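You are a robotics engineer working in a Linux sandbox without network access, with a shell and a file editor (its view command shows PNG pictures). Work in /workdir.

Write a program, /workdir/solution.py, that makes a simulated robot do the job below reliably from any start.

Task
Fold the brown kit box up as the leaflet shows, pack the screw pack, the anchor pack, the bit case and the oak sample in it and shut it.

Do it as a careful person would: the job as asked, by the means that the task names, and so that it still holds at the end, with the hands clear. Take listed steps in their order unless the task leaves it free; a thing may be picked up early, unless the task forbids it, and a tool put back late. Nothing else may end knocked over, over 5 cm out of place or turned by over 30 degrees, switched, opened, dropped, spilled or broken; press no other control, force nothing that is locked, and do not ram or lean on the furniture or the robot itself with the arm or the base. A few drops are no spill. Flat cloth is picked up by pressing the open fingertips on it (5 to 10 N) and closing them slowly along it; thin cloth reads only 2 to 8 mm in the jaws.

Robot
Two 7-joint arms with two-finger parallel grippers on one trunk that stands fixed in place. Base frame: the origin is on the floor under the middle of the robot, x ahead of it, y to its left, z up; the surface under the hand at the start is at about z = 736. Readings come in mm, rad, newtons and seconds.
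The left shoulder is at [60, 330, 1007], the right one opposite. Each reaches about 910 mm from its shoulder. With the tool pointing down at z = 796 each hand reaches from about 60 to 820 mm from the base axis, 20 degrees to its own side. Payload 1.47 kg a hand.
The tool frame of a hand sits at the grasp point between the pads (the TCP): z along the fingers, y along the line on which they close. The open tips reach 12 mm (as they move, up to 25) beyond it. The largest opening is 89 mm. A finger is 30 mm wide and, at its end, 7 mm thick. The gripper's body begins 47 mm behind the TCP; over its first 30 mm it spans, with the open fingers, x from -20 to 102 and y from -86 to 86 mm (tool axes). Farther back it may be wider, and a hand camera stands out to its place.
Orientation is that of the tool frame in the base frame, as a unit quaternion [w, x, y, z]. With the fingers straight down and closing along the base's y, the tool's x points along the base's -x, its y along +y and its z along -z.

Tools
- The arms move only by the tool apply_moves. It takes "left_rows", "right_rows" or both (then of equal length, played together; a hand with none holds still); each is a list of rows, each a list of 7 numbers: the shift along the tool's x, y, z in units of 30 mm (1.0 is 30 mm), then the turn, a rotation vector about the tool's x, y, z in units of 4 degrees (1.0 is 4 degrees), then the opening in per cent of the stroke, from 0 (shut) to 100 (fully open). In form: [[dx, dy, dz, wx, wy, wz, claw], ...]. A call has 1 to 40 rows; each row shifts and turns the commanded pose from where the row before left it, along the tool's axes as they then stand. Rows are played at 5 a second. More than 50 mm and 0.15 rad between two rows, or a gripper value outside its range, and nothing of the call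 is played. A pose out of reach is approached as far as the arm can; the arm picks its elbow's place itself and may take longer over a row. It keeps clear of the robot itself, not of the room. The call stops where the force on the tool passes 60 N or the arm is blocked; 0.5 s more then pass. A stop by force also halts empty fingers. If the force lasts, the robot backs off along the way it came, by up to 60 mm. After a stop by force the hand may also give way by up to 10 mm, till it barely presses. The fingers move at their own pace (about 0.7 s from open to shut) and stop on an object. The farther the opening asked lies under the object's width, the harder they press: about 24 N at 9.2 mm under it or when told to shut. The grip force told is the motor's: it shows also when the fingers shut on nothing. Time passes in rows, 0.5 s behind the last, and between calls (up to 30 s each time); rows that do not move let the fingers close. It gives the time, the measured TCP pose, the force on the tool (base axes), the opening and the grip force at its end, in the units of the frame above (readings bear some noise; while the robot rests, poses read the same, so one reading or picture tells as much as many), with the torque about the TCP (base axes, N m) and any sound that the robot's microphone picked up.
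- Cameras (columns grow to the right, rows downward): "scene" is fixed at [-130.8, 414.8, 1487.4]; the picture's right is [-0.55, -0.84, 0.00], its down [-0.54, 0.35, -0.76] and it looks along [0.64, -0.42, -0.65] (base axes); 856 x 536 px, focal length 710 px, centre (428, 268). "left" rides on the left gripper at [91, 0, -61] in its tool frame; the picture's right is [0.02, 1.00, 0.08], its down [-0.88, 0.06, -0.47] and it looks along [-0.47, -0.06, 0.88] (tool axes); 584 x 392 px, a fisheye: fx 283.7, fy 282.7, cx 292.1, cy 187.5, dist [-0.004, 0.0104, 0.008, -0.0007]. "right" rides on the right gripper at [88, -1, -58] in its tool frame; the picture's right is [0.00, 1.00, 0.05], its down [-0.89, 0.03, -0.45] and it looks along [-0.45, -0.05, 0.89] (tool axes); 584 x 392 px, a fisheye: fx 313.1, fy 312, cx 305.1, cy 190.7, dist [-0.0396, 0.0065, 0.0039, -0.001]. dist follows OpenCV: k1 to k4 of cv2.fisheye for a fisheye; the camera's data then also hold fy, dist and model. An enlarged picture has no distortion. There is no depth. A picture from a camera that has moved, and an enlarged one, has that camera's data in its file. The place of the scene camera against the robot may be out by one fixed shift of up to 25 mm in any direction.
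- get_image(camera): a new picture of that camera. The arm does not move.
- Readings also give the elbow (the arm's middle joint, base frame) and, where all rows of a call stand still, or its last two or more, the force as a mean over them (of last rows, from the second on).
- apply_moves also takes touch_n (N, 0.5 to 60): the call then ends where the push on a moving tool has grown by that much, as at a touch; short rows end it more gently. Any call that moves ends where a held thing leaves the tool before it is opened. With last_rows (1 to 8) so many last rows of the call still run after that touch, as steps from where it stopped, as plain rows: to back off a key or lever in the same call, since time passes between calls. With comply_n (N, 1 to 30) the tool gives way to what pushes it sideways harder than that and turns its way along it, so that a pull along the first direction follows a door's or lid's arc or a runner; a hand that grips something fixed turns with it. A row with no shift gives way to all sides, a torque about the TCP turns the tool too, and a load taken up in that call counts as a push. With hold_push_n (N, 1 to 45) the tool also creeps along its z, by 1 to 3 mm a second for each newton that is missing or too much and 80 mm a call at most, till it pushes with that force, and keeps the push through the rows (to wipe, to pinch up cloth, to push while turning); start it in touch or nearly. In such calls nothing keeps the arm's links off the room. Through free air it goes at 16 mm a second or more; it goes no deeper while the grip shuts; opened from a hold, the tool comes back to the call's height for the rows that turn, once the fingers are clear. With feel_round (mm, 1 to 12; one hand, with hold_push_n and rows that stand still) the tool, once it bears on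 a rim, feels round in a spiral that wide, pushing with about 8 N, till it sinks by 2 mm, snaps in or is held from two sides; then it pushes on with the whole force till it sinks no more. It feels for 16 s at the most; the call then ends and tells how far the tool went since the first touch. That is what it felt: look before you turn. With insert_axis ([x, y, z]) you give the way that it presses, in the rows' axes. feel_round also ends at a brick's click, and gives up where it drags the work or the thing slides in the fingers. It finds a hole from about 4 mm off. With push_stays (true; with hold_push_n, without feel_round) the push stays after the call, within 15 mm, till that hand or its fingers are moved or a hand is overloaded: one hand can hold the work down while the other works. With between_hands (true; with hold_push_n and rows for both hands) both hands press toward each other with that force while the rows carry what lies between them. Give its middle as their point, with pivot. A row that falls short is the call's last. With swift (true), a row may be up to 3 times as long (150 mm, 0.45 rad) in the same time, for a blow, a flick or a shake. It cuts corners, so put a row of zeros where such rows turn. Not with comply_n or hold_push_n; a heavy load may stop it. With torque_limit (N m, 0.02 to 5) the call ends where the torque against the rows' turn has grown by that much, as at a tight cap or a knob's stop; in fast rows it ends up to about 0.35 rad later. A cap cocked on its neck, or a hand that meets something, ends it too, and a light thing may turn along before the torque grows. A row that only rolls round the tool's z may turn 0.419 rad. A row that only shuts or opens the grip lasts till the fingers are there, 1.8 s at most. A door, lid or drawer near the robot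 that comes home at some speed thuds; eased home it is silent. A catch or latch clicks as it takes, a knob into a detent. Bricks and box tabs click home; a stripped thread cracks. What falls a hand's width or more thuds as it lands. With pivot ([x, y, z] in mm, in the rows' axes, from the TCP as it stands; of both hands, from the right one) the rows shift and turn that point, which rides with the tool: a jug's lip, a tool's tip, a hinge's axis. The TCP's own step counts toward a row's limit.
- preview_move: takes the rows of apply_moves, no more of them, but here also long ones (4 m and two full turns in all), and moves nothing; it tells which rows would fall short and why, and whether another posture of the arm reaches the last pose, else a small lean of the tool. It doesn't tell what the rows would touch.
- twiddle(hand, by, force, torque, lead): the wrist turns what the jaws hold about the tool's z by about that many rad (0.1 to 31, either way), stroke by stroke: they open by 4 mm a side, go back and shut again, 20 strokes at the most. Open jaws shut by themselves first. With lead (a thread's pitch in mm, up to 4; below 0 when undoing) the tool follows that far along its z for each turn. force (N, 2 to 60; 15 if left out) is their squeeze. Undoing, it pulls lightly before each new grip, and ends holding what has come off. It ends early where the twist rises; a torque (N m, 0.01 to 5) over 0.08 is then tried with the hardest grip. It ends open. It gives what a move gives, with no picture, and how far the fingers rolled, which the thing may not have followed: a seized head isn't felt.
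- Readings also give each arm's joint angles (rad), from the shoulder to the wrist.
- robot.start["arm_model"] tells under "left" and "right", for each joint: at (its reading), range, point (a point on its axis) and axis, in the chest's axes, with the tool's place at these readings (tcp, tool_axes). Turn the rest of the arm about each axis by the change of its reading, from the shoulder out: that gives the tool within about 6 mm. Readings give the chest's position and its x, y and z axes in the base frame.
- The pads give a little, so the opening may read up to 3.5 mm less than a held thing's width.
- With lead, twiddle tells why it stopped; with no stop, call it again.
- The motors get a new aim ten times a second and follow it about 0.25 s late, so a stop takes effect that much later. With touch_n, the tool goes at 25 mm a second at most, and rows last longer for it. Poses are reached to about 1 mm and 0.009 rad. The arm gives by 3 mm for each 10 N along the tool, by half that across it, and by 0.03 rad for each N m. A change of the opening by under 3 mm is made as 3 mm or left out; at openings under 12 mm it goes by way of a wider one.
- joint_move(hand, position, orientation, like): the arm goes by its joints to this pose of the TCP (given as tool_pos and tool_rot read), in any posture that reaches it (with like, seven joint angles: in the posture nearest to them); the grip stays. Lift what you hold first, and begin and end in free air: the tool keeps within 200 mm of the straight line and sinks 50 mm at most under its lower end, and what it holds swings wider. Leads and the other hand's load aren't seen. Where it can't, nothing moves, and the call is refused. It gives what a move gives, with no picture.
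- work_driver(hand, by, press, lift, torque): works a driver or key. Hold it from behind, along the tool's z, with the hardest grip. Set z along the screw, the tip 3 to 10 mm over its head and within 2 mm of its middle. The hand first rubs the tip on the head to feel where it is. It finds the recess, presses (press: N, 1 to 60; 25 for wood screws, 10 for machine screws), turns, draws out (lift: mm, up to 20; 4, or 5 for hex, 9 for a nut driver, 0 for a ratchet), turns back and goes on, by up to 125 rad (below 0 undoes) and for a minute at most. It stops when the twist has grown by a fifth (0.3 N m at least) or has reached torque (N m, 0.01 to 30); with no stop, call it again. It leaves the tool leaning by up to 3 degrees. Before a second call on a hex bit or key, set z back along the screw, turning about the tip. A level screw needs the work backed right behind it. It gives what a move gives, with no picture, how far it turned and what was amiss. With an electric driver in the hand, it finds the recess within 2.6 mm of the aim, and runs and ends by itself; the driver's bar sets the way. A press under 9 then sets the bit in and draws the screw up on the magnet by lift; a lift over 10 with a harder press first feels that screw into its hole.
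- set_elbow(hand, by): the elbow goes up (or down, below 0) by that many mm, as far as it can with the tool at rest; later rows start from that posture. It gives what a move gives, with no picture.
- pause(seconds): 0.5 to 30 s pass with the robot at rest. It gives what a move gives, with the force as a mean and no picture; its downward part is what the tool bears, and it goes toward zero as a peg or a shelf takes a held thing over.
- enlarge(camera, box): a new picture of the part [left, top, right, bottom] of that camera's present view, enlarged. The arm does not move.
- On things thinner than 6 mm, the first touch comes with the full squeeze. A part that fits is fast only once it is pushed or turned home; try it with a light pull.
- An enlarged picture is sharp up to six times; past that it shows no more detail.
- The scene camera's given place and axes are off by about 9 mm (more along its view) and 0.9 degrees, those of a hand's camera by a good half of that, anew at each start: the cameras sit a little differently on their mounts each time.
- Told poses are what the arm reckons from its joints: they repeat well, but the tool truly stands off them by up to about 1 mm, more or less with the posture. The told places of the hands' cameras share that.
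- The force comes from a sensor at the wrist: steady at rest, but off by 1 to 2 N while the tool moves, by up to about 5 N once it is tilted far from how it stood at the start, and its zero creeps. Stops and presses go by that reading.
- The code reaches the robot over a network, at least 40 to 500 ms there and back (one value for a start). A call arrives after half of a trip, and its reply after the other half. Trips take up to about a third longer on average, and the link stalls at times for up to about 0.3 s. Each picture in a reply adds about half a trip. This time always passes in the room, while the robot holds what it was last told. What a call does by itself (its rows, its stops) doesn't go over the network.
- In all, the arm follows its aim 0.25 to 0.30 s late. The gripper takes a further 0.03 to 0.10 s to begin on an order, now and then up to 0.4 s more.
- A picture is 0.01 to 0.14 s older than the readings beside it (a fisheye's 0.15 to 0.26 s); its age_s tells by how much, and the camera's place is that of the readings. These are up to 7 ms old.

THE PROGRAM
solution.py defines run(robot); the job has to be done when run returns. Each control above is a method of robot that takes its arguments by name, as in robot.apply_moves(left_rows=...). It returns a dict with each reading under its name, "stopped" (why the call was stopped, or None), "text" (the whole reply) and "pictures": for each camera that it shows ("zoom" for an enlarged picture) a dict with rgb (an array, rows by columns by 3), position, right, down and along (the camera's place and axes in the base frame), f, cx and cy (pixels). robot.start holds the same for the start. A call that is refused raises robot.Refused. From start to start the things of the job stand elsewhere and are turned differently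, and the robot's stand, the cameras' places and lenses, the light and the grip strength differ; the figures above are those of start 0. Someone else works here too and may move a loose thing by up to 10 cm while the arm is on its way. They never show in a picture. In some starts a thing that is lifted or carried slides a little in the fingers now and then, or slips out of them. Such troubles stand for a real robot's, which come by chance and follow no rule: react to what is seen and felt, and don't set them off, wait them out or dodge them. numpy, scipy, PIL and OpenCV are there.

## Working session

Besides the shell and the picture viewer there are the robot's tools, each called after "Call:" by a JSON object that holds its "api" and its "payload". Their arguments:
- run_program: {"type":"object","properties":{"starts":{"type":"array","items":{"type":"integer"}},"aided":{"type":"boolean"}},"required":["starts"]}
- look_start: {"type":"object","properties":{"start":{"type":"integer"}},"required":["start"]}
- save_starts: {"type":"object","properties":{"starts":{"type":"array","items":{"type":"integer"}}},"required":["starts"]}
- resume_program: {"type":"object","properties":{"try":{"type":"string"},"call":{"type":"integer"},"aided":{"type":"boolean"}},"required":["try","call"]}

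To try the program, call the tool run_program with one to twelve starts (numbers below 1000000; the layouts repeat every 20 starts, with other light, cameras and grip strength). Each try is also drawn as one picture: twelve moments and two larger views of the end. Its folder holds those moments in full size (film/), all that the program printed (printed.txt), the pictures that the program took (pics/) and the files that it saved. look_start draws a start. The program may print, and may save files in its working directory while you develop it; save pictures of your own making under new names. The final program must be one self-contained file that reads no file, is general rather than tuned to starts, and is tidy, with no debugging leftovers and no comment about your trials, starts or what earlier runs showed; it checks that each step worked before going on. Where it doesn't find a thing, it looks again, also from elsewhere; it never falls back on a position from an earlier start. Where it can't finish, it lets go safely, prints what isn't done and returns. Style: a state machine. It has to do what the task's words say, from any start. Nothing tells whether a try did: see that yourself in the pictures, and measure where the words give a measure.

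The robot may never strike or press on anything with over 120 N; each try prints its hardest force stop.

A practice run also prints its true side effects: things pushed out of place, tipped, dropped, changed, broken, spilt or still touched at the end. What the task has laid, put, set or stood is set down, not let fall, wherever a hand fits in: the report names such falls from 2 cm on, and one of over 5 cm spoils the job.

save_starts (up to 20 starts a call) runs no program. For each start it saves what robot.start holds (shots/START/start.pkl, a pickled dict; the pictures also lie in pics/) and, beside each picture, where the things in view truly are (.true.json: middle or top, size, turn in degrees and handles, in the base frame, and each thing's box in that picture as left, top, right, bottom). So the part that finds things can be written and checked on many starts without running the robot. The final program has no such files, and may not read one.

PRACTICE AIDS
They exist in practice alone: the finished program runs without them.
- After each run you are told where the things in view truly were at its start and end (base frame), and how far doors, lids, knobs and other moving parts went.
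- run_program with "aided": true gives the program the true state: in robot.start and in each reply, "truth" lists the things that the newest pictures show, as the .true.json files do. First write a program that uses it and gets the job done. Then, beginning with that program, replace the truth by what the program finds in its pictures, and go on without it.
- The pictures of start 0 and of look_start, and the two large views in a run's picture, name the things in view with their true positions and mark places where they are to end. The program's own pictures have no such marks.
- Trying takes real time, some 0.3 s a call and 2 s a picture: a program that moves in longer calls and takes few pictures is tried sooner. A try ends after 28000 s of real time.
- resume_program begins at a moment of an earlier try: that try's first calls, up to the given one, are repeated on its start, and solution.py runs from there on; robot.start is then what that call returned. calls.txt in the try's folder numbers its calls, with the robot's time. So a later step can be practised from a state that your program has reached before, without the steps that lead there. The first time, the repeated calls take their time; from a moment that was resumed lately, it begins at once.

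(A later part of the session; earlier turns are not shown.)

```bash
cd /workdir; dev/s . '^!!|Error|File |REM [^h]|thud' 220
```

```text
# runs/065_start216
# runs/065_start222
!! TROUBLE shut_lid the lid did not stay shut
!! TROUBLE shut_lid the lid did not stay shut
!! TROUBLE shut_lid the lid did not stay shut
# runs/065_start223
# runs/065_start224
# runs/065_start226
# runs/065_start227
!! TROUBLE pack_bit the bit case slipped from the fingers
370 cruise:11 B [-221.2 323.1 205.7] f[0 1 0] w0 E[-1 0 0]0 bit[-236 322 8]-23/0 REM heard: thud
!! TROUBLE pack_bit the bit case slipped from the fingers
# runs/065_start229
# runs/065_start235
!! TROUBLE pack_oak the oak sample slipped from the fingers
# runs/065_start237
75 pry:9 F [101.9 -28.9 2.8] f[0 1 1] w89 E[-7 -2 0]-0 REM stops so far: 1, the hardest at 67 N stopped in row 4 (left hand): the force on the tool passed its limit at 67 N (the readings are from after the sto
!! TROUBLE fold_near_side a move was stopped (stopped in row 4 (left hand): the force on the tool passed its limit at 67 N (the readings are from after the stop); the commanded pose is now the measured one)
76 withdraw:10 F [103.5 -29.9 130.6] f[0 0 0] w89 el65 E[-8 -2 0]-0 REM stops so far: 1, the hardest at 67 N
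77 withdraw:10 B [-4.8 39.9 128.1] f[0 0 0] w61 E[-6 -2 0]-0 REM stops so far: 1, the hardest at 67 N
78 hold:10 B [-0.3 41.7 84.9] f[0 0 0] w61 E[-6 -2 0]-0 REM stops so far: 1, the hardest at 67 N
79 hold:11 B [-0.8 42.6 19.6] f[0 0 0] w61 E[-6 -2 0]-0 REM stops so far: 1, the hardest at 67 N
80 hold:12 B [-1.1 42.7 11.5] f[0 -1 1] w61 E[-7 -3 0]-0 REM stops so far: 1, the hardest at 67 N
81 hold:14 B [-5.2 38.6 10.5] f[6 4 39] w66 E[-12 -7 0]-0 REM stops so far: 1, the hardest at 67 N
83 locate:4 F [-0.5 -125.4 149.9] f[0 0 -1] w0 E[-12 -8 0]-0 REM stops so far: 1, the hardest at 67 N
85 pry:3 F [116.2 -29.2 85.2] f[0 0 -1] w89 el51 E[-1 0 0]-0 REM stops so far: 1, the hardest at 67 N
86 pry:4 F [116.2 -30.2 11.3] f[0 0 -1] w89 E[-1 0 0]-0 REM stops so far: 1, the hardest at 67 N
87 pry:7 F [116.4 -29.7 4.6] f[1 1 2] w89 E[-1 0 0]-0 REM stops so far: 1, the hardest at 67 N
88 pry:9 F [106.7 -30.5 3.4] f[10 -2 15] w89 E[-2 0 0]-0 REM stops so far: 1, the hardest at 67 N
89 pry:13 F [93. -30.8 34.1] f[0 0 -1] w89 E[-4 0 0]-0 REM stops so far: 1, the hardest at 67 N
90 pry:15 F [113.8 -29.7 8.9] f[0 0 0] w89 E[-4 0 0]-0 REM stops so far: 1, the hardest at 67 N
91 pry:7 F [114. -28.9 4.4] f[1 0 5] w89 E[-4 0 0]-0 REM stops so far: 1, the hardest at 67 N
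92 pry:9 F [102.2 -28.9 3.1] f[14 -2 15] w89 E[-6 0 0]-0 REM stops so far: 1, the hardest at 67 N
93 pry:13 F [86.6 -29.9 35.4] f[0 0 0] w89 E[-8 0 0]-1 REM stops so far: 1, the hardest at 67 N
94 pry:15 F [109. -29.8 9.2] f[0 0 0] w89 E[-8 0 0]-1 REM stops so far: 1, the hardest at 67 N
95 pry:7 F [108.5 -29.3 4.4] f[-1 1 1] w89 E[-8 0 0]-1 REM stops so far: 1, the hardest at 67 N
96 pry:9 F [97.5 -28.4 2.6] f[15 -2 23] w89 E[-11 0 0]-1 REM stops so far: 1, the hardest at 67 N
97 pry:13 F [85.8 -29.9 32.2] f[6 1 -1] w89 rs=38 E[-12 0 0]-1 REM stops so far: 1, the hardest at 67 N
98 pry:15 F [100.2 -29.7 11. ] f[0 0 0] w89 rs=15 E[-12 0 0]-1 REM stops so far: 1, the hardest at 67 N
99 fold_side:10 F [94.9 -29.4 8.7] f[6 0 2] w89 rs=13 E[-12 0 0]-1 REM stops so far: 1, the hardest at 67 N
100 fold_side:12 F [76.5 -29.9 39.9] f[3 1 -3] w89 rs=58 E[-12 0 0]-1 REM stops so far: 1, the hardest at 67 N
101 fold_side:17 F [30.7 -29.5 34.7] f[2 2 2] w89 rs=129 E[-12 0 0]-1 REM stops so far: 1, the hardest at 67 N
102 fold_side:18 F [30. -29.6 33.3] f[1 1 3] w89 rs=131 E[-12 0 0]-1 REM stops so far: 1, the hardest at 67 N
103 fold_side:20 F [88.9 -30.6 83.7] f[0 0 -1] w89 el61 rs=76 E[-12 0 0]-1 REM stops so far: 1, the hardest at 67 N
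105 locate:4 F [0.2 -125.6 149. ] f[0 0 -1] w0 E[-12 0 0]-1 REM stops so far: 1, the hardest at 67 N
107 let_go:2 B [18.9 50.1 69.5] f[0 -1 0] w61 E[11 7 0]0 REM stops so far: 1, the hardest at 67 N
108 let_go:2 B [-0.1 125.3 150.3] f[0 0 0] w0 E[11 7 0]0 REM stops so far: 1, the hardest at 67 N
109 drag:14 F [8. -127. 115.9] f[0 0 -1] w45 B [-14.3 189.4 117.3] f[0 0 0] w45 E[11 7 0]0 REM stops so far: 1, the hardest at 67 N
110 drag:14 F [-0. -130.6 94.4] f[0 0 -1] w88 B [-29.6 255.6 94.6] f[0 0 0] w89 E[11 7 0]0 REM stops so far: 1, the hardest at 67 N
111 drag:15 F [-0.1 -129.5 12. ] f[0 0 -1] w88 B [-31.5 255.5 11.8] f[0 0 0] w89 E[11 7 0]0 REM stops so far: 1, the hardest at 67 N
112 drag:16 F [0.3 -129.6 5.3] f[0 0 -1] w88 E[11 7 0]0 REM stops so far: 1, the hardest at 67 N
113 drag:16 B [-31.4 255.9 5. ] f[0 0 0] w89 E[11 7 0]0 REM stops so far: 1, the hardest at 67 N
114 drag:20 F [39.7 -113. 4.7] f[0 1 1] w88 B [10.5 270.8 5. ] f[-1 -1 2] w89 E[51 17 0]0 REM stops so far: 1, the hardest at 67 N
115 drag:23 F [-0.3 -129.5 105.3] f[0 0 -1] w88 B [-29.3 256.2 104.9] f[0 0 0] w89 E[12 1 0]0 REM stops so far: 1, the hardest at 67 N
116 drag:24 F [0. -125.7 122.6] f[0 1 -1] w45 B [-15.8 189.5 122.1] f[0 0 0] w44 E[12 1 0]0 REM stops so far: 1, the hardest at 67 N
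117 drag:24 F [0.1 -124.3 148.7] f[0 0 -1] w0 B [-1.3 124.9 150.4] f[0 0 0] w0 E[12 1 0]0 REM stops so far: 1, the hardest at 67 N
119 locate:4 F [-0.2 -125.8 150.8] f[0 0 -1] w0 E[12 1 0]0 REM stops so far: 1, the hardest at 67 N
121 hold:10 F [0.3 -39.8 84.1] f[0 1 -1] w71 E[-1 0 0]-0 REM stops so far: 1, the hardest at 67 N
122 hold:11 F [-0. -39.9 20.1] f[0 1 -2] w71 E[-1 0 0]-0 REM stops so far: 1, the hardest at 67 N
123 hold:12 F [-0.6 -40.2 9.1] f[0 1 0] w71 E[-2 -1 0]-0 REM stops so far: 1, the hardest at 67 N
124 hold:14 F [-3.5 -40.2 8. ] f[6 3 38] w76 E[-4 -1 0]-0 REM stops so far: 1, the hardest at 67 N
126 locate:4 B [-0.6 125.6 149.5] f[0 0 0] w0 E[-4 -1 0]-0 REM stops so far: 1, the hardest at 67 N
128 fold_ears:18 B [146.6 93.5 15.7] f[0 0 0] w0 E[-1 1 0]-0 REM stops so far: 1, the hardest at 67 N
129 fold_ears:19 B [89.3 40.6 17.2] f[0 0 0] w0 rbe=160 rs=73 E[-2 1 0]-0 REM stops so far: 1, the hardest at 67 N
130 fold_ears:20 B [88.1 103. 85.6] f[0 0 0] w0 rbe=91 E[-2 1 0]-0 REM stops so far: 1, the hardest at 67 N
131 fold_ears:18 B [-147.8 92.6 15.6] f[0 0 0] w0 E[-2 1 0]-0 REM stops so far: 1, the hardest at 67 N
132 fold_ears:19 B [-88.6 40.5 16.9] f[0 0 0] w0 lbe=156 ls=73 E[-2 1 0]-0 REM stops so far: 1, the hardest at 67 N
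133 fold_ears:20 B [-87.4 103.8 86.4] f[0 0 0] w0 lbe=88 E[-2 1 0]-0 REM stops so far: 1, the hardest at 67 N
135 locate:4 B [-0.1 124.3 149.9] f[0 0 0] w0 E[-2 1 0]-0 REM stops so far: 1, the hardest at 67 N
138 let_go:2 F [4.6 -38.5 23.7] f[0 0 -2] w70 E[0 1 0]-0 REM stops so far: 1, the hardest at 67 N
139 let_go:2 F [0.1 -125.9 150.3] f[0 0 -1] w0 E[0 1 0]-0 REM stops so far: 1, the hardest at 67 N
140 hold:10 B [-0.2 43.1 85.7] f[0 0 0] w57 E[0 1 0]-0 REM stops so far: 1, the hardest at 67 N
141 hold:11 B [-0.6 42.3 20.8] f[0 0 0] w57 E[0 1 0]-0 REM stops so far: 1, the hardest at 67 N
142 hold:12 B [-1.2 41.6 11.3] f[0 0 1] w57 E[0 1 0]-0 REM stops so far: 1, the hardest at 67 N
143 hold:14 B [-4.6 37.4 10.5] f[4 3 37] w60 el-46 E[-4 -3 0]1 REM stops so far: 1, the hardest at 67 N
145 locate:4 F [0.4 -125.3 150.6] f[0 0 -1] w0 E[-4 -4 0]1 REM stops so far: 1, the hardest at 67 N
147 fold_ears:18 F [147.6 -93. 14.5] f[0 0 0] w0 el-162 E[-1 0 0]0 REM stops so far: 1, the hardest at 67 N
149 fold_ears:19 F [84.1 -43.9 18.4] f[0 -1 -1] w0 el-114 rfe=151 E[-2 0 0]0 REM stops so far: 1, the hardest at 67 N
150 fold_ears:20 F [87.1 -103.8 86.2] f[0 0 -1] w0 el-162 rfe=78 E[-2 0 0]0 REM stops so far: 1, the hardest at 67 N
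152 fold_ears:18 F [-147. -91.6 14.8] f[0 0 -1] w0 E[-2 0 0]0 REM stops so far: 1, the hardest at 67 N
153 fold_ears:19 F [-83.7 -44.2 17.6] f[0 0 0] w0 lfe=151 ls=76 E[-2 0 0]0 REM stops so far: 1, the hardest at 67 N
154 fold_ears:20 F [-87. -103.8 85.9] f[0 0 -2] w0 lfe=77 E[-2 0 0]0 REM stops so far: 1, the hardest at 67 N
156 locate:4 F [0.2 -125.3 149.7] f[0 0 -1] w0 E[-2 0 0]0 REM stops so far: 1, the hardest at 67 N
159 pry:3 F [0.5 -127.1 112.9] f[0 0 -1] w45 E[0 0 0]0 REM stops so far: 1, the hardest at 67 N
160 pry:3 F [-0.2 -130.6 84.9] f[0 0 -1] w89 E[0 0 0]0 REM stops so far: 1, the hardest at 67 N
161 pry:4 F [-0.1 -130.3 12.1] f[0 1 -1] w89 E[0 0 0]0 REM stops so far: 1, the hardest at 67 N
162 pry:7 F [0.9 -129.9 4.8] f[0 0 0] w89 E[0 0 0]0 REM stops so far: 1, the hardest at 67 N
163 pry:9 F [-0.6 -121. 4.6] f[0 -12 1] w89 E[-1 2 0]0 REM stops so far: 1, the hardest at 67 N
164 pry:13 F [-0.7 -95.2 66.3] f[0 -6 1] w89 fw=31 iw=11 wt=12 E[-1 2 0]0 REM stops so far: 1, the hardest at 67 N
165 pry:15 F [0.6 -125.3 8.4] f[0 0 -1] w89 fw=9 iw=0 wt=-1 E[-1 2 0]0 REM stops so far: 1, the hardest at 67 N
166 crease_inner_wall:6 F [-0.3 -120.9 31.4] f[0 -2 -1] w89 E[-2 2 0]0 REM stops so far: 1, the hardest at 67 N
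167 seize:3 F [0.4 -103.7 82.6] f[0 1 -5] w89 fw=35 iw=5 wt=6 E[-2 1 0]0 REM stops so far: 1, the hardest at 67 N
168 seize:4 F [-0.8 -109.4 31.4] f[-1 1 -3] w14 el52 fw=33 iw=3 wt=3 E[-2 1 0]0 REM stops so far: 1, the hardest at 67 N
169 seize:5 F [-1. -110.9 30.6] f[-2 -1 -2] w3 el52 fw=37 iw=0 E[-2 1 0]0 REM stops so far: 1, the hardest at 67 N
170 crease_inner_wall:8 F [-0. -110.1 30.8] f[0 -1 -5] w7 el52 iw=2 E[-2 1 0]0 REM stops so far: 1, the hardest at 67 N
171 crease_inner_wall:10 F [-1.8 -118.8 13.5] f[2 -4 5] w8 fw=15 iw=14 wt=50 E[-2 1 0]0 REM stops so far: 1, the hardest at 67 N
172 crease_inner_wall:10 F [-1.8 -115.8 15.2] f[0 -2 5] w7 iw=11 wt=87 E[-2 1 0]0 REM stops so far: 1, the hardest at 67 N
173 crease_inner_wall:12 F [1.3 -114.8 20.9] f[0 -1 0] w6 fw=24 iw=5 wt=64 E[-2 1 0]0 REM stops so far: 1, the hardest at 67 N
174 crease_inner_wall:12 F [0.2 -71.3 52.2] f[2 -4 5] w8 fw=78 iw=1 lfe=89 ls=74 rfe=90 wt=58 E[-2 1 0]0 REM stops so far: 1, the hardest at 67 N
175 crease_inner_wall:13 F [-0.7 -103.7 39. ] f[3 -3 3] w7 fw=36 lfe=77 rfe=78 wt=66 E[-3 1 0]0 REM stops so far: 1, the hardest at 67 N
176 release:2 F [-1. -103.5 40.5] f[0 0 -1] w30 fw=41 wt=45 E[-3 1 0]0 REM stops so far: 1, the hardest at 67 N
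177 release:3 F [-0.3 -94.8 106.8] f[0 0 -1] w30 E[-3 1 0]0 REM stops so far: 1, the hardest at 67 N
179 locate:4 F [0.5 -109.6 127.7] f[0 0 -1] w15 E[-3 1 0]0 REM stops so far: 1, the hardest at 67 N
180 locate:4 F [0.4 -124.4 150.3] f[0 0 -1] w0 E[-3 1 0]0 REM stops so far: 1, the hardest at 67 N
182 let_go:2 B [6.9 45.6 11.3] f[0 0 0] w56 E[4 4 0]-0 REM stops so far: 1, the hardest at 67 N
183 let_go:2 B [1.2 124.5 149.6] f[0 0 0] w0 E[4 4 0]-0 REM stops so far: 1, the hardest at 67 N
184 grip_wall:3 B [109.9 10.2 115.1] f[0 -1 0] w58 E[4 4 0]-0 REM stops so far: 1, the hardest at 67 N
185 grip_wall:4 B [109.4 7.5 16.6] f[0 -1 0] w18 E[-5 4 0]-0 REM stops so far: 1, the hardest at 67 N
186 grip_wall:5 B [109.7 7.8 18.2] f[1 0 4] w3 rfe=87 rs=90 E[0 3 0]-0 REM stops so far: 1, the hardest at 67 N
187 roll_front_wall:7 B [108.2 5.3 17.8] f[2 1 12] w3 E[-2 1 0]-0 REM stops so far: 1, the hardest at 67 N
189 locate:4 F [-0.4 -124.8 150.3] f[0 0 -1] w0 E[-2 1 0]-0 REM stops so far: 1, the hardest at 67 N
191 roll_front_wall:25 F [0.5 -125.1 150.2] f[0 0 -1] w0 E[-1 0 0]-0 REM stops so far: 1, the hardest at 67 N
192 roll_front_wall:25 F [1. -124.7 149.9] f[1 0 -1] w0 el-49 E[-1 -1 0]-0 REM stops so far: 1, the hardest at 67 N
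193 roll_front_wall:25 F [-39. -129.7 123.3] f[1 0 -1] w35 E[-1 -1 0]-0 REM stops so far: 1, the hardest at 67 N
194 roll_front_wall:25 F [-80.9 -136.9 102.9] f[1 0 -2] w71 el59 E[-1 -1 0]-0 REM stops so far: 1, the hardest at 67 N
195 roll_front_wall:25 F [-96.3 -139.5 47.6] f[1 -1 -2] w84 el70 E[-1 -1 0]-0 REM stops so far: 1, the hardest at 67 N
197 roll_front_wall:27 F [-96.5 -84.1 52.1] f[1 -2 -1] w87 fw=61 lfe=80 wt=56 E[-1 1 0]-0 REM stops so far: 1, the hardest at 67 N
198 roll_front_wall:35 F [-86.4 -86.2 51.4] f[1 -1 0] w65 iw=3 lfe=89 ls=92 wt=60 E[-1 1 0]-0 REM stops so far: 1, the hardest at 67 N
199 roll_front_wall:35 F [-87.6 -66.5 48.5] f[-1 -3 0] w65 fw=72 ls=89 wt=71 E[-1 2 0]-0 REM stops so far: 1, the hardest at 67 N
200 roll_front_wall:35 F [-86. -48.6 43.9] f[-1 -2 1] w60 fw=87 iw=6 ls=92 rfe=90 wt=79 E[0 3 0]-1 REM stops so far: 1, the hardest at 67 N
201 roll_front_wall:35 F [-86.8 -48.4 41.6] f[0 0 2] w60 ls=90 wt=85 E[-1 2 0]-0 REM stops so far: 1, the hardest at 67 N
202 roll_front_wall:35 F [-86.7 -58.1 41.3] f[0 0 3] w68 E[-1 2 0]-0 REM stops so far: 1, the hardest at 67 N
203 roll_front_wall:35 F [-83. -73. 41.5] f[1 0 3] w78 el48 E[-1 1 0]-0 REM stops so far: 1, the hardest at 67 N
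204 roll_front_wall:35 F [-71.2 -80.2 41.1] f[0 1 2] w78 el48 E[-1 1 0]-0 REM stops so far: 1, the hardest at 67 N
205 roll_front_wall:35 F [-49.7 -71.1 41.9] f[-1 0 2] w51 ls=88 wt=82 E[-1 1 0]-0 REM stops so far: 1, the hardest at 67 N
206 roll_front_wall:35 F [-39.6 -62.6 40.7] f[-1 -1 2] w41 lfe=91 E[-1 1 0]-0 REM stops so far: 1, the hardest at 67 N
207 roll_front_wall:35 F [-37.8 -55.4 39.6] f[-1 -1 1] w48 fw=91 lfe=93 wt=77 E[0 1 0]-0 REM stops so far: 1, the hardest at 67 N
208 roll_front_wall:35 F [-38.5 -54.3 33.4] f[2 -1 4] w48 wt=90 E[-1 2 0]-0 REM stops so far: 1, the hardest at 67 N
209 roll_front_wall:35 F [-39.9 -54.6 28.6] f[4 1 9] w45 iw=13 ls=90 wt=98 E[-2 2 0]-0 REM stops so far: 1, the hardest at 67 N
210 roll_front_wall:35 F [-40.8 -57.6 24.3] f[4 3 10] w38 iw=35 lfe=91 E[-3 1 0]-0 REM stops so far: 1, the hardest at 67 N
211 roll_front_wall:35 F [-40.4 -61.8 22. ] f[3 1 11] w30 el47 iw=56 E[-3 1 0]-0 REM stops so far: 1, the hardest at 67 N
212 roll_front_wall:35 F [-38. -64.6 18.3] f[-1 0 0] w25 el48 fw=89 iw=52 E[-2 0 0]1 REM stops so far: 1, the hardest at 67 N
213 roll_front_wall:35 F [-38.7 -64.1 19.6] f[2 0 -2] w25 el48 wt=96 E[-2 0 0]1 REM stops so far: 1, the hardest at 67 N
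214 roll_front_wall:35 F [-39.2 -66.8 19.4] f[2 3 -1] w20 el47 iw=63 wt=94 E[-3 0 0]1 REM stops so far: 1, the hardest at 67 N
215 roll_front_wall:35 F [-42.2 -65.4 15.3] f[1 0 4] w30 el60 iw=55 wt=96 E[-2 0 0]1 REM stops so far: 1, the hardest at 67 N
216 roll_front_wall:35 F [-41.8 -68.2 12.1] f[0 -1 7] w33 el74 iw=61 E[-2 0 0]1 REM stops so far: 1, the hardest at 67 N
217 roll_front_wall:35 F [-40.9 -68.4 11.9] f[-2 1 9] w32 el74 iw=63 E[-1 0 0]1 REM stops so far: 1, the hardest at 67 N
218 roll_front_wall:35 F [-39.5 -70.9 10.8] f[-3 1 6] w24 el67 iw=94 wt=74 E[0 0 0]1 REM stops so far: 1, the hardest at 67 N
219 roll_front_wall:35 F [-34.1 -73.7 9.6] f[0 0 -1] w18 el60 iw=99 wt=80 E[0 0 0]1 REM stops so far: 1, the hardest at 67 N
221 roll_front_wall:35 F [-39.4 -71.6 13.9] f[0 1 -1] w10 el53 E[0 0 0]1 REM stops so far: 1, the hardest at 67 N
222 roll_front_wall:35 F [-39.6 -71.8 13.9] f[1 2 -2] w10 el51 E[-1 0 0]1 REM stops so far: 1, the hardest at 67 N
223 roll_front_wall:38 F [-39.5 -71.8 13.7] f[1 1 -1] w10 el51 E[-1 0 0]1 REM stops so far: 1, the hardest at 67 N
224 release:2 F [-39.5 -71.7 14. ] f[1 0 -1] w33 el51 E[-1 1 0]1 REM stops so far: 1, the hardest at 67 N
225 release:3 F [-39.9 -72.8 84.3] f[1 0 -1] w33 E[-1 1 0]1 REM stops so far: 1, the hardest at 67 N
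226 lock_tabs:3 F [-0.1 -67.4 57.2] f[0 0 -1] w0 E[-1 1 0]1 REM stops so far: 1, the hardest at 67 N
< truncated lines 146-494 >
...] f[0 0 0] w78 E[1 0 0]-0 REM stops so far: 1, the hardest at 61 N
309 pick:23 F [-144.9 -250. 13.7] f[0 0 0] w78 E[1 0 0]-0 REM stops so far: 1, the hardest at 61 N
310 pick:25 F [-145.1 -250. 7.1] f[0 0 0] w48 E[1 0 0]-0 REM stops so far: 1, the hardest at 61 N
311 pick:30 F [-144.9 -251.2 57.1] f[0 0 -1] w48 E[1 0 0]-0 scr[-146 -250 59]-69/0 REM stops so far: 1, the hardest at 61 N
312 cruise:11 F [-105.5 -182.9 222.4] f[0 0 -1] w48 E[1 0 0]-0 scr[-107 -182 224]-25/0 REM stops so far: 1, the hardest at 61 N
313 cruise:11 F [-64.7 -112.6 222.3] f[1 0 -2] w48 E[1 0 0]-0 scr[-65 -112 224]20/0 REM stops so far: 1, the hardest at 61 N
314 cruise:11 F [-21.8 -37.7 222.1] f[0 0 -1] w48 E[1 0 0]-0 scr[-22 -39 224]67/0 REM stops so far: 1, the hardest at 61 N
315 cruise:11 F [0.5 -0.5 147.3] f[0 0 -1] w48 E[1 0 0]-0 scr[1 -2 149]90/0 REM stops so far: 1, the hardest at 61 N
318 pack:15 F [55.8 -18.2 80.1] f[1 0 -1] w48 E[1 -1 0]-0 scr[56 -19 82]90/0 REM stops so far: 1, the hardest at 61 N
319 lower:5 F [55.8 -18.7 37.2] f[1 0 -1] w48 E[1 -1 0]-0 scr[56 -20 39]90/0 REM stops so far: 1, the hardest at 61 N
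320 lower:8 F [54.9 -19.2 10.5] f[0 0 -1] w48 E[0 -1 0]-0 scr[55 -20 12]90/0 REM stops so far: 1, the hardest at 61 N
321 lower:14 F [54.7 -19.2 10.1] f[1 0 4] w48 E[0 -1 0]-0 REM stops so far: 1, the hardest at 61 N
322 release:2 F [56. -19.1 10.6] f[1 0 0] w57 E[0 -1 0]-0 REM stops so far: 1, the hardest at 61 N
323 release:3 F [55.8 -18.9 81.6] f[1 0 0] w57 E[0 -1 0]-0 REM stops so far: 1, the hardest at 61 N
324 cruise:11 F [0.8 -259.8 250.7] f[1 0 0] w0 E[0 -1 0]-0 REM stops so far: 1, the hardest at 61 N
325 cruise:11 B [-5.7 331.5 240.9] f[0 0 0] w0 E[0 -1 0]-0 REM stops so far: 1, the hardest at 61 N
326 cruise:11 B [-13. 404.2 230.4] f[0 0 0] w0 E[0 -1 0]-0 REM stops so far: 1, the hardest at 61 N
327 cruise:11 B [-20.2 475.9 147.7] f[0 0 0] w89 E[0 -1 0]-0 REM stops so far: 1, the hardest at 61 N
329 pick:19 B [-21.3 476. 63. ] f[0 0 0] w89 E[0 -1 0]-0 anc[-42 532 9]-86/0 REM stops so far: 1, the hardest at 61 N
331 cruise:11 B [-27. 489.3 231.9] f[0 0 0] w89 E[0 -1 0]-0 anc[-57 568 9]-85/0 REM stops so far: 1, the hardest at 61 N
332 cruise:11 B [-32.5 501.7 232.4] f[0 0 0] w89 E[0 -1 0]-0 REM stops so far: 1, the hardest at 61 N
333 cruise:11 B [-37.6 515.9 232.8] f[0 0 0] w89 E[0 -1 0]-0 REM stops so far: 1, the hardest at 61 N
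334 cruise:11 B [-42.3 528.5 147.5] f[0 0 0] w89 E[0 -1 0]-0 REM stops so far: 1, the hardest at 61 N
336 cruise:11 B [-57.3 568.4 147.5] f[0 0 0] w89 E[0 -1 0]-0 REM stops so far: 1, the hardest at 61 N
338 pick:19 B [-57.1 569.1 63. ] f[0 0 0] w89 E[0 -1 0]-0 REM stops so far: 1, the hardest at 61 N
340 pick:22 B [-57.4 569.1 33.4] f[0 0 0] w69 E[0 -1 0]-0 REM stops so far: 1, the hardest at 61 N
341 pick:23 B [-57.6 568.9 11.5] f[0 0 0] w69 E[0 -1 0]-0 REM stops so far: 1, the hardest at 61 N
342 pick:25 B [-57.6 569. 6.6] f[0 0 0] w41 E[0 -1 0]-0 REM stops so far: 1, the hardest at 61 N
343 pick:30 B [-57. 568.7 56.2] f[0 0 -1] w41 E[0 -1 0]-0 anc[-57 568 58]-85/0 REM stops so far: 1, the hardest at 61 N
344 cruise:11 B [-0.4 -0.1 142.7] f[0 0 -1] w41 E[0 -1 0]-0 anc[0 -1 145]90/0 REM stops so far: 1, the hardest at 61 N
347 pack:15 B [-60.1 -18.6 79.6] f[0 0 -1] w41 E[0 1 0]0 anc[-60 -19 82]-90/0 REM stops so far: 1, the hardest at 61 N
348 lower:5 B [-60.1 -18.5 36.1] f[0 0 -1] w41 E[0 1 0]0 anc[-60 -19 38]-90/1 REM stops so far: 1, the hardest at 61 N
349 lower:8 B [-60.1 -19.7 9.4] f[0 0 0] w41 E[0 1 0]0 anc[-60 -20 12]-90/0 REM stops so far: 1, the hardest at 61 N
350 lower:14 B [-60.1 -19.2 9.4] f[0 -1 2] w41 E[0 1 0]0 REM stops so far: 1, the hardest at 61 N
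351 release:2 B [-60.1 -19.2 10.5] f[0 0 0] w49 E[0 1 0]0 REM stops so far: 1, the hardest at 61 N
352 release:3 B [-59.1 -18.9 78.1] f[0 0 0] w49 E[0 1 0]0 REM stops so far: 1, the hardest at 61 N
353 cruise:11 B [42.7 290.2 223.2] f[0 -1 0] w49 E[0 1 0]0 REM stops so far: 1, the hardest at 61 N
354 cruise:11 B [61.5 391.8 149.3] f[0 0 0] w89 E[0 1 0]0 REM stops so far: 1, the hardest at 61 N
356 pick:19 B [78.5 379.9 63. ] f[0 0 0] w89 E[0 1 0]0 REM stops so far: 1, the hardest at 61 N
358 pick:22 B [76.5 379.6 30.1] f[0 0 0] w55 E[0 1 0]0 REM stops so far: 1, the hardest at 61 N
359 pick:23 B [77. 379.5 7.3] f[0 0 0] w55 E[0 1 0]0 REM stops so far: 1, the hardest at 61 N
360 pick:25 B [77.1 379.5 4.7] f[0 0 1] w30 E[0 1 0]0 REM stops so far: 1, the hardest at 61 N
361 pick:30 B [76.8 379. 55.6] f[0 0 0] w30 E[0 1 0]0 bit[79 378 59]-26/0 REM stops so far: 1, the hardest at 61 N
362 cruise:11 B [66.5 317.1 221.1] f[0 0 0] w0 E[0 1 0]0 bit[99 424 13]-16/163 REM heard: thud stops so far: 1, the hardest at 61 N
363 cruise:11 B [-0.8 0.6 145.9] f[0 0 0] w0 E[0 1 0]0 bit[100 425 8]-15/180 REM stops so far: 1, the hardest at 61 N
366 pack:15 B [-3.2 50.3 79. ] f[0 0 0] w0 E[0 1 0]0 REM stops so far: 1, the hardest at 61 N
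367 lower:5 B [-4.7 50. 35.5] f[0 0 0] w0 E[0 1 0]0 REM stops so far: 1, the hardest at 61 N
!! TROUBLE pack_bit the bit case slipped from the fingers
368 withdraw:10 F [2.1 -258.3 250.8] f[0 0 0] w0 E[0 1 0]0 REM stops so far: 1, the hardest at 61 N
369 withdraw:10 B [-4.2 50.4 130. ] f[0 0 0] w0 E[0 1 0]0 REM stops so far: 1, the hardest at 61 N
370 cruise:11 B [1. 259.6 250.8] f[0 0 0] w0 E[0 1 0]0 REM stops so far: 1, the hardest at 61 N
371 look_with_both:4 F [-55. -179.5 241.2] f[0 0 0] w0 el-62 B [-56.3 409.2 242. ] f[0 -1 2] w0 E[0 1 0]0 REM stops so far: 1, the hardest at 61 N
373 look_with_both:4 F [-64.9 -166.3 239.9] f[0 0 0] w0 B [-65.6 433.9 240.9] f[0 -1 2] w0 E[0 1 0]0 REM stops so far: 1, the hardest at 61 N
376 cruise:11 F [-17.6 -228.6 245.1] f[0 0 0] w0 E[0 1 0]0 REM stops so far: 1, the hardest at 61 N
377 cruise:11 F [-0.2 -259.5 250. ] f[0 0 0] w0 E[0 1 0]0 REM stops so far: 1, the hardest at 61 N
378 cruise:11 B [-17.7 318. 245.4] f[0 0 0] w0 E[0 1 0]0 REM stops so far: 1, the hardest at 61 N
379 cruise:11 B [0.1 260.2 249.6] f[0 0 0] w0 E[0 1 0]0 REM stops so far: 1, the hardest at 61 N
380 look_with_both:4 F [39. -292.3 241.4] f[0 0 0] w0 el-112 B [38.1 526.3 240.3] f[0 0 2] w0 el-79 E[0 1 0]0 REM stops so far: 1, the hardest at 61 N
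383 look_with_both:4 F [45. -296.1 240. ] f[1 -1 -1] w0 el-59 B [43.6 562.9 238.7] f[0 -1 2] w0 el-94 E[0 1 0]0 REM stops so far: 1, the hardest at 61 N
388 cruise:11 F [13.3 -269.8 247.4] f[1 0 0] w0 E[0 1 0]0 REM stops so far: 1, the hardest at 61 N
389 cruise:11 F [0.2 -260.4 250.3] f[0 0 0] w0 E[0 1 0]0 REM stops so far: 1, the hardest at 61 N
390 cruise:11 B [99.4 425.4 147.6] f[0 0 0] w89 E[0 1 0]0 REM stops so far: 1, the hardest at 61 N
392 pick:19 B [98.5 424.8 62.6] f[0 0 0] w89 E[0 1 0]0 REM stops so far: 1, the hardest at 61 N
394 pick:22 B [97.3 425.6 29.8] f[0 0 0] w55 E[0 1 0]0 REM stops so far: 1, the hardest at 61 N
395 pick:23 B [97.1 425. 9.3] f[0 0 0] w55 E[0 1 0]0 REM stops so far: 1, the hardest at 61 N
396 pick:25 B [97.1 424.9 6.1] f[1 0 2] w30 E[0 1 0]0 REM stops so far: 1, the hardest at 61 N
397 pick:30 B [97. 425.1 55.7] f[0 0 -1] w30 E[0 1 0]0 bit[100 424 58]-16/180 REM stops so far: 1, the hardest at 61 N
398 cruise:11 B [-0.6 0.9 144.3] f[0 0 0] w30 el-48 E[0 1 0]0 bit[3 1 146]0/180 REM stops so far: 1, the hardest at 61 N
401 pack:15 B [-3.1 49.7 78.8] f[0 0 0] w30 el-54 E[0 0 0]0 bit[1 49 76]0/179 REM stops so far: 1, the hardest at 61 N
402 lower:5 B [-5.1 51.3 34.9] f[0 0 0] w30 el-56 E[0 0 0]0 bit[-1 51 32]0/179 REM stops so far: 1, the hardest at 61 N
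403 lower:8 B [-4.3 50.2 14.4] f[0 0 0] w30 el-57 E[0 0 0]0 bit[-1 50 12]0/179 REM stops so far: 1, the hardest at 61 N
404 lower:14 B [-4.5 50.1 14.1] f[0 1 3] w30 el-57 E[0 0 0]0 bit[-1 50 12]0/179 REM stops so far: 1, the hardest at 61 N
405 release:2 B [-4.1 50.6 13. ] f[0 0 0] w38 el-57 E[0 0 0]0 REM stops so far: 1, the hardest at 61 N
406 release:3 B [-4.3 50.3 82.9] f[0 0 0] w38 el-52 E[0 0 0]0 REM stops so far: 1, the hardest at 61 N
407 cruise:11 B [-1.2 259.3 251.1] f[0 0 0] w0 E[0 0 0]0 REM stops so far: 1, the hardest at 61 N
408 cruise:11 F [-142.2 -377.2 147.3] f[1 0 0] w89 E[0 0 0]0 REM stops so far: 1, the hardest at 61 N
410 pick:19 F [-143.5 -375.4 63.2] f[0 0 0] w89 E[0 0 0]0 REM stops so far: 1, the hardest at 61 N
412 pick:22 F [-143.6 -376.7 33.6] f[1 0 0] w70 E[0 0 0]0 REM stops so far: 1, the hardest at 61 N
413 pick:23 F [-144.2 -378.2 12. ] f[1 0 0] w70 E[0 0 0]0 REM stops so far: 1, the hardest at 61 N
414 pick:25 F [-144. -378. 6.9] f[1 0 0] w44 E[0 0 0]0 REM stops so far: 1, the hardest at 61 N
415 pick:30 F [-144.1 -377. 56.6] f[1 0 -1] w44 E[0 0 0]0 oak[-144 -376 59]-90/0 REM stops so far: 1, the hardest at 61 N
416 cruise:11 F [-143.4 -376.1 162.9] f[1 1 -1] w0 E[0 0 0]0 oak[-137 -383 9]-71/0 REM stops so far: 1, the hardest at 61 N
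417 cruise:11 F [0.1 0.8 146. ] f[1 0 0] w0 E[0 0 0]0 REM stops so far: 1, the hardest at 61 N
420 pack:15 F [-4.4 -19.1 79.6] f[1 0 0] w0 E[0 -1 0]-0 REM stops so far: 1, the hardest at 61 N
421 lower:5 F [-3.5 -18.6 35.7] f[0 0 0] w0 E[0 -1 0]-0 REM stops so far: 1, the hardest at 61 N
!! TROUBLE pack_oak the oak sample slipped from the fingers
422 withdraw:10 F [-3.2 -18.8 130.3] f[1 -1 0] w0 E[0 -1 0]-0 REM stops so far: 1, the hardest at 61 N
423 withdraw:10 B [-0.4 258.6 250.8] f[0 0 0] w0 E[0 -1 0]-0 REM stops so far: 1, the hardest at 61 N
424 cruise:11 F [0.4 -260.7 249.5] f[1 0 0] w0 E[0 -1 0]-0 REM stops so far: 1, the hardest at 61 N
425 look_with_both:4 F [-57.4 -181.3 240.8] f[1 0 0] w0 B [-56.3 408. 241.8] f[0 -1 1] w0 E[0 -1 0]-0 REM stops so far: 1, the hardest at 61 N
426 look_with_both:4 F [-66.4 -166.7 240.4] f[1 0 0] w0 B [-65.3 432.6 240.3] f[0 0 2] w0 E[0 -1 0]-0 REM stops so far: 1, the hardest at 61 N
429 cruise:11 B [-17.8 317.9 245.7] f[0 0 0] w0 E[0 -1 0]-0 REM stops so far: 1, the hardest at 61 N
430 cruise:11 B [-0.5 259.9 249.3] f[0 0 0] w0 E[0 -1 0]-0 REM stops so far: 1, the hardest at 61 N
431 cruise:11 F [-89.2 -249.1 231.2] f[0 0 0] w0 E[0 -1 0]-0 REM stops so far: 1, the hardest at 61 N
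432 cruise:11 F [-119.3 -335.7 223.1] f[1 0 0] w0 E[0 -1 0]-0 REM stops so far: 1, the hardest at 61 N
433 cruise:11 F [-136.4 -381.9 146.8] f[0 0 0] w89 E[0 -1 0]-0 REM stops so far: 1, the hardest at 61 N
435 pick:19 F [-139.5 -383.2 62.8] f[1 0 0] w89 E[0 -1 0]-0 REM stops so far: 1, the hardest at 61 N
437 pick:22 F [-138.5 -383.5 34.2] f[0 0 0] w72 E[0 -1 0]-0 REM stops so far: 1, the hardest at 61 N
438 pick:23 F [-139.3 -383.5 12.5] f[1 0 0] w72 E[0 -1 0]-0 REM stops so far: 1, the hardest at 61 N
439 pick:25 F [-140. -383.4 6.6] f[1 0 0] w44 E[0 -1 0]-0 REM stops so far: 1, the hardest at 61 N
440 pick:30 F [-138.5 -383.1 56.2] f[1 0 -1] w44 E[0 -1 0]-0 oak[-139 -382 59]-71/0 REM stops so far: 1, the hardest at 61 N
441 cruise:11 F [0.6 -0.7 146. ] f[1 0 0] w44 E[0 -1 0]-0 oak[1 -1 148]90/0 REM stops so far: 1, the hardest at 61 N
444 pack:15 F [-3.6 -19.2 80.4] f[1 0 0] w44 E[0 -1 0]-0 oak[-4 -19 83]90/0 REM stops so far: 1, the hardest at 61 N
445 lower:5 F [-4.5 -18.1 36.1] f[1 0 -1] w44 E[0 -1 0]-0 oak[-4 -18 38]90/0 REM stops so far: 1, the hardest at 61 N
446 lower:8 F [-4.2 -19.2 13.6] f[1 0 0] w44 E[0 -1 0]-0 oak[-4 -19 16]90/0 REM stops so far: 1, the hardest at 61 N
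447 lower:14 F [-3.7 -19.1 13.5] f[2 -1 4] w44 E[0 -1 0]-0 REM stops so far: 1, the hardest at 61 N
448 release:2 F [-3.6 -19.1 14.8] f[1 0 0] w52 E[0 -1 0]-0 oak[-3 -19 12]90/0 REM stops so far: 1, the hardest at 61 N
449 release:3 F [-3.4 -19.1 83.5] f[1 0 0] w52 E[0 -1 0]-0 REM stops so far: 1, the hardest at 61 N
451 locate:4 F [-0.3 -125.6 150.4] f[1 0 0] w0 E[0 -1 0]-0 REM stops so far: 1, the hardest at 61 N
453 shut_lid:20 F [-4.6 -122.5 121.1] f[1 0 -1] w0 E[0 0 0]-0 REM stops so far: 1, the hardest at 61 N
454 shut_lid:20 F [-1.9 -121.9 94.5] f[0 0 0] w0 E[0 0 0]-0 REM stops so far: 1, the hardest at 61 N
455 shut_lid:20 F [-0.5 -102.4 36.3] f[0 0 0] w0 el55 E[0 0 0]-0 REM stops so far: 1, the hardest at 61 N
456 shut_lid:21 F [0.8 -87.2 36.3] f[0 0 0] w0 el53 E[0 0 0]-0 REM stops so far: 1, the hardest at 61 N
457 shut_lid:22 B [-0.1 305.6 224.5] f[0 -1 1] w0 E[0 0 0]-0 REM stops so far: 1, the hardest at 61 N
458 shut_lid:22 B [-0.3 302.9 50.5] f[0 -1 1] w0 E[0 0 0]-0 REM stops so far: 1, the hardest at 61 N
459 shut_lid:24 B [-0.8 62. 77.7] f[1 4 6] w63 bw=90 lbe=90 lid=38 rbe=90 E[0 -1 0]-0 REM stops so far: 1, the hardest at 61 N
460 shut_lid:25 B [0.6 55.6 67.1] f[-1 0 2] w71 lid=55 E[0 -1 0]-0 REM stops so far: 1, the hardest at 61 N
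461 shut_lid:26 F [-0.4 -76.9 160.7] f[1 -1 0] w0 E[0 -1 0]-0 REM stops so far: 1, the hardest at 61 N
462 shut_lid:28 F [0.6 -73.4 141.3] f[0 0 0] w0 E[0 -1 0]-0 REM stops so far: 1, the hardest at 61 N
463 shut_lid:28 F [-0.2 -72.7 131.4] f[1 -1 1] w0 lf=55 E[0 -1 0]-0 REM stops so far: 1, the hardest at 61 N
464 shut_lid:28 F [-0.8 -67.7 119.8] f[-1 -2 1] w0 bw=88 lf=73 lid=59 E[0 -1 0]-0 REM stops so far: 1, the hardest at 61 N
465 shut_lid:28 F [-0.6 -64.3 111. ] f[-1 -4 2] w0 bw=86 lf=84 lid=64 E[0 -1 0]-0 REM stops so far: 1, the hardest at 61 N
466 shut_lid:28 F [-0.5 -59.6 107.1] f[-2 -5 3] w0 bw=84 lf=97 E[0 -1 0]-0 REM stops so far: 1, the hardest at 61 N
467 shut_lid:30 F [0.3 -66.1 89.3] f[-2 -6 0] w0 B [-0.2 53.3 62.6] f[1 5 1] w71 bw=87 lf=103 lid=70 E[0 -1 0]-0 REM stops so far: 1, the hardest at 61 N
468 shut_lid:30 F [0.5 -69.5 73.3] f[-1 -5 0] w0 B [0.1 51.7 59.3] f[1 4 2] w71 lid=76 E[0 -1 0]-0 REM stops so far: 1, the hardest at 61 N
469 shut_lid:30 F [0.4 -74.2 57.3] f[0 -5 -1] w0 B [-0.1 50.4 55.9] f[2 4 4] w70 lf=98 lid=81 E[0 -1 0]-0 REM stops so far: 1, the hardest at 61 N
470 shut_lid:31 F [0.7 -96.6 62.2] f[1 0 0] w0 bw=89 lf=95 E[0 -2 0]-0 REM stops so far: 1, the hardest at 61 N
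471 shut_lid:33 B [-0.4 49.1 53.1] f[0 0 3] w70 lf=93 lid=85 E[0 -2 0]-0 REM stops so far: 1, the hardest at 61 N
472 shut_lid:33 B [-0.2 50.8 47.4] f[1 3 8] w64 el48 lf=87 lid=93 E[0 -2 0]-0 bit[-1 47 11]1/180 REM stops so far: 1, the hardest at 61 N
473 shut_lid:33 B [1.6 50.9 46.5] f[1 0 2] w68 el48 lbe=92 rbe=92 E[0 -3 0]-0 oak[-3 -21 12]90/0 REM stops so far: 1, the hardest at 61 N
474 shut_lid:33 B [0.1 50.1 47.5] f[0 0 0] w68 el49 lbe=90 lf=85 rbe=90 E[0 -3 0]-0 REM stops so far: 1, the hardest at 61 N
475 shut_lid:34 B [0.4 90.9 146.5] f[0 0 0] w68 lid=95 E[0 -3 0]-0 REM stops so far: 1, the hardest at 61 N
476 cruise:11 B [0.1 259.2 251.3] f[0 0 0] w0 ls=90 E[0 -3 0]-0 REM stops so far: 1, the hardest at 61 N
477 shut_lid:37 F [1.2 -116.1 141.4] f[0 0 0] w0 E[0 -3 0]-0 REM stops so far: 1, the hardest at 61 N
479 locate:4 F [-2.7 -119.6 144.9] f[0 0 0] w0 E[0 -3 0]-0 REM stops so far: 1, the hardest at 61 N
480 locate:4 F [-1.2 -124.8 149.3] f[0 0 0] w0 E[0 -3 0]-0 REM stops so far: 1, the hardest at 61 N
481 locate:4 F [-0.4 -125. 150.3] f[0 0 0] w0 E[0 -3 0]-0 REM stops so far: 1, the hardest at 61 N
483 cruise:11 F [0. -260. 249.6] f[1 0 0] w0 E[0 0 0]-1 REM stops so far: 1, the hardest at 61 N
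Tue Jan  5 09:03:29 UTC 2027
```

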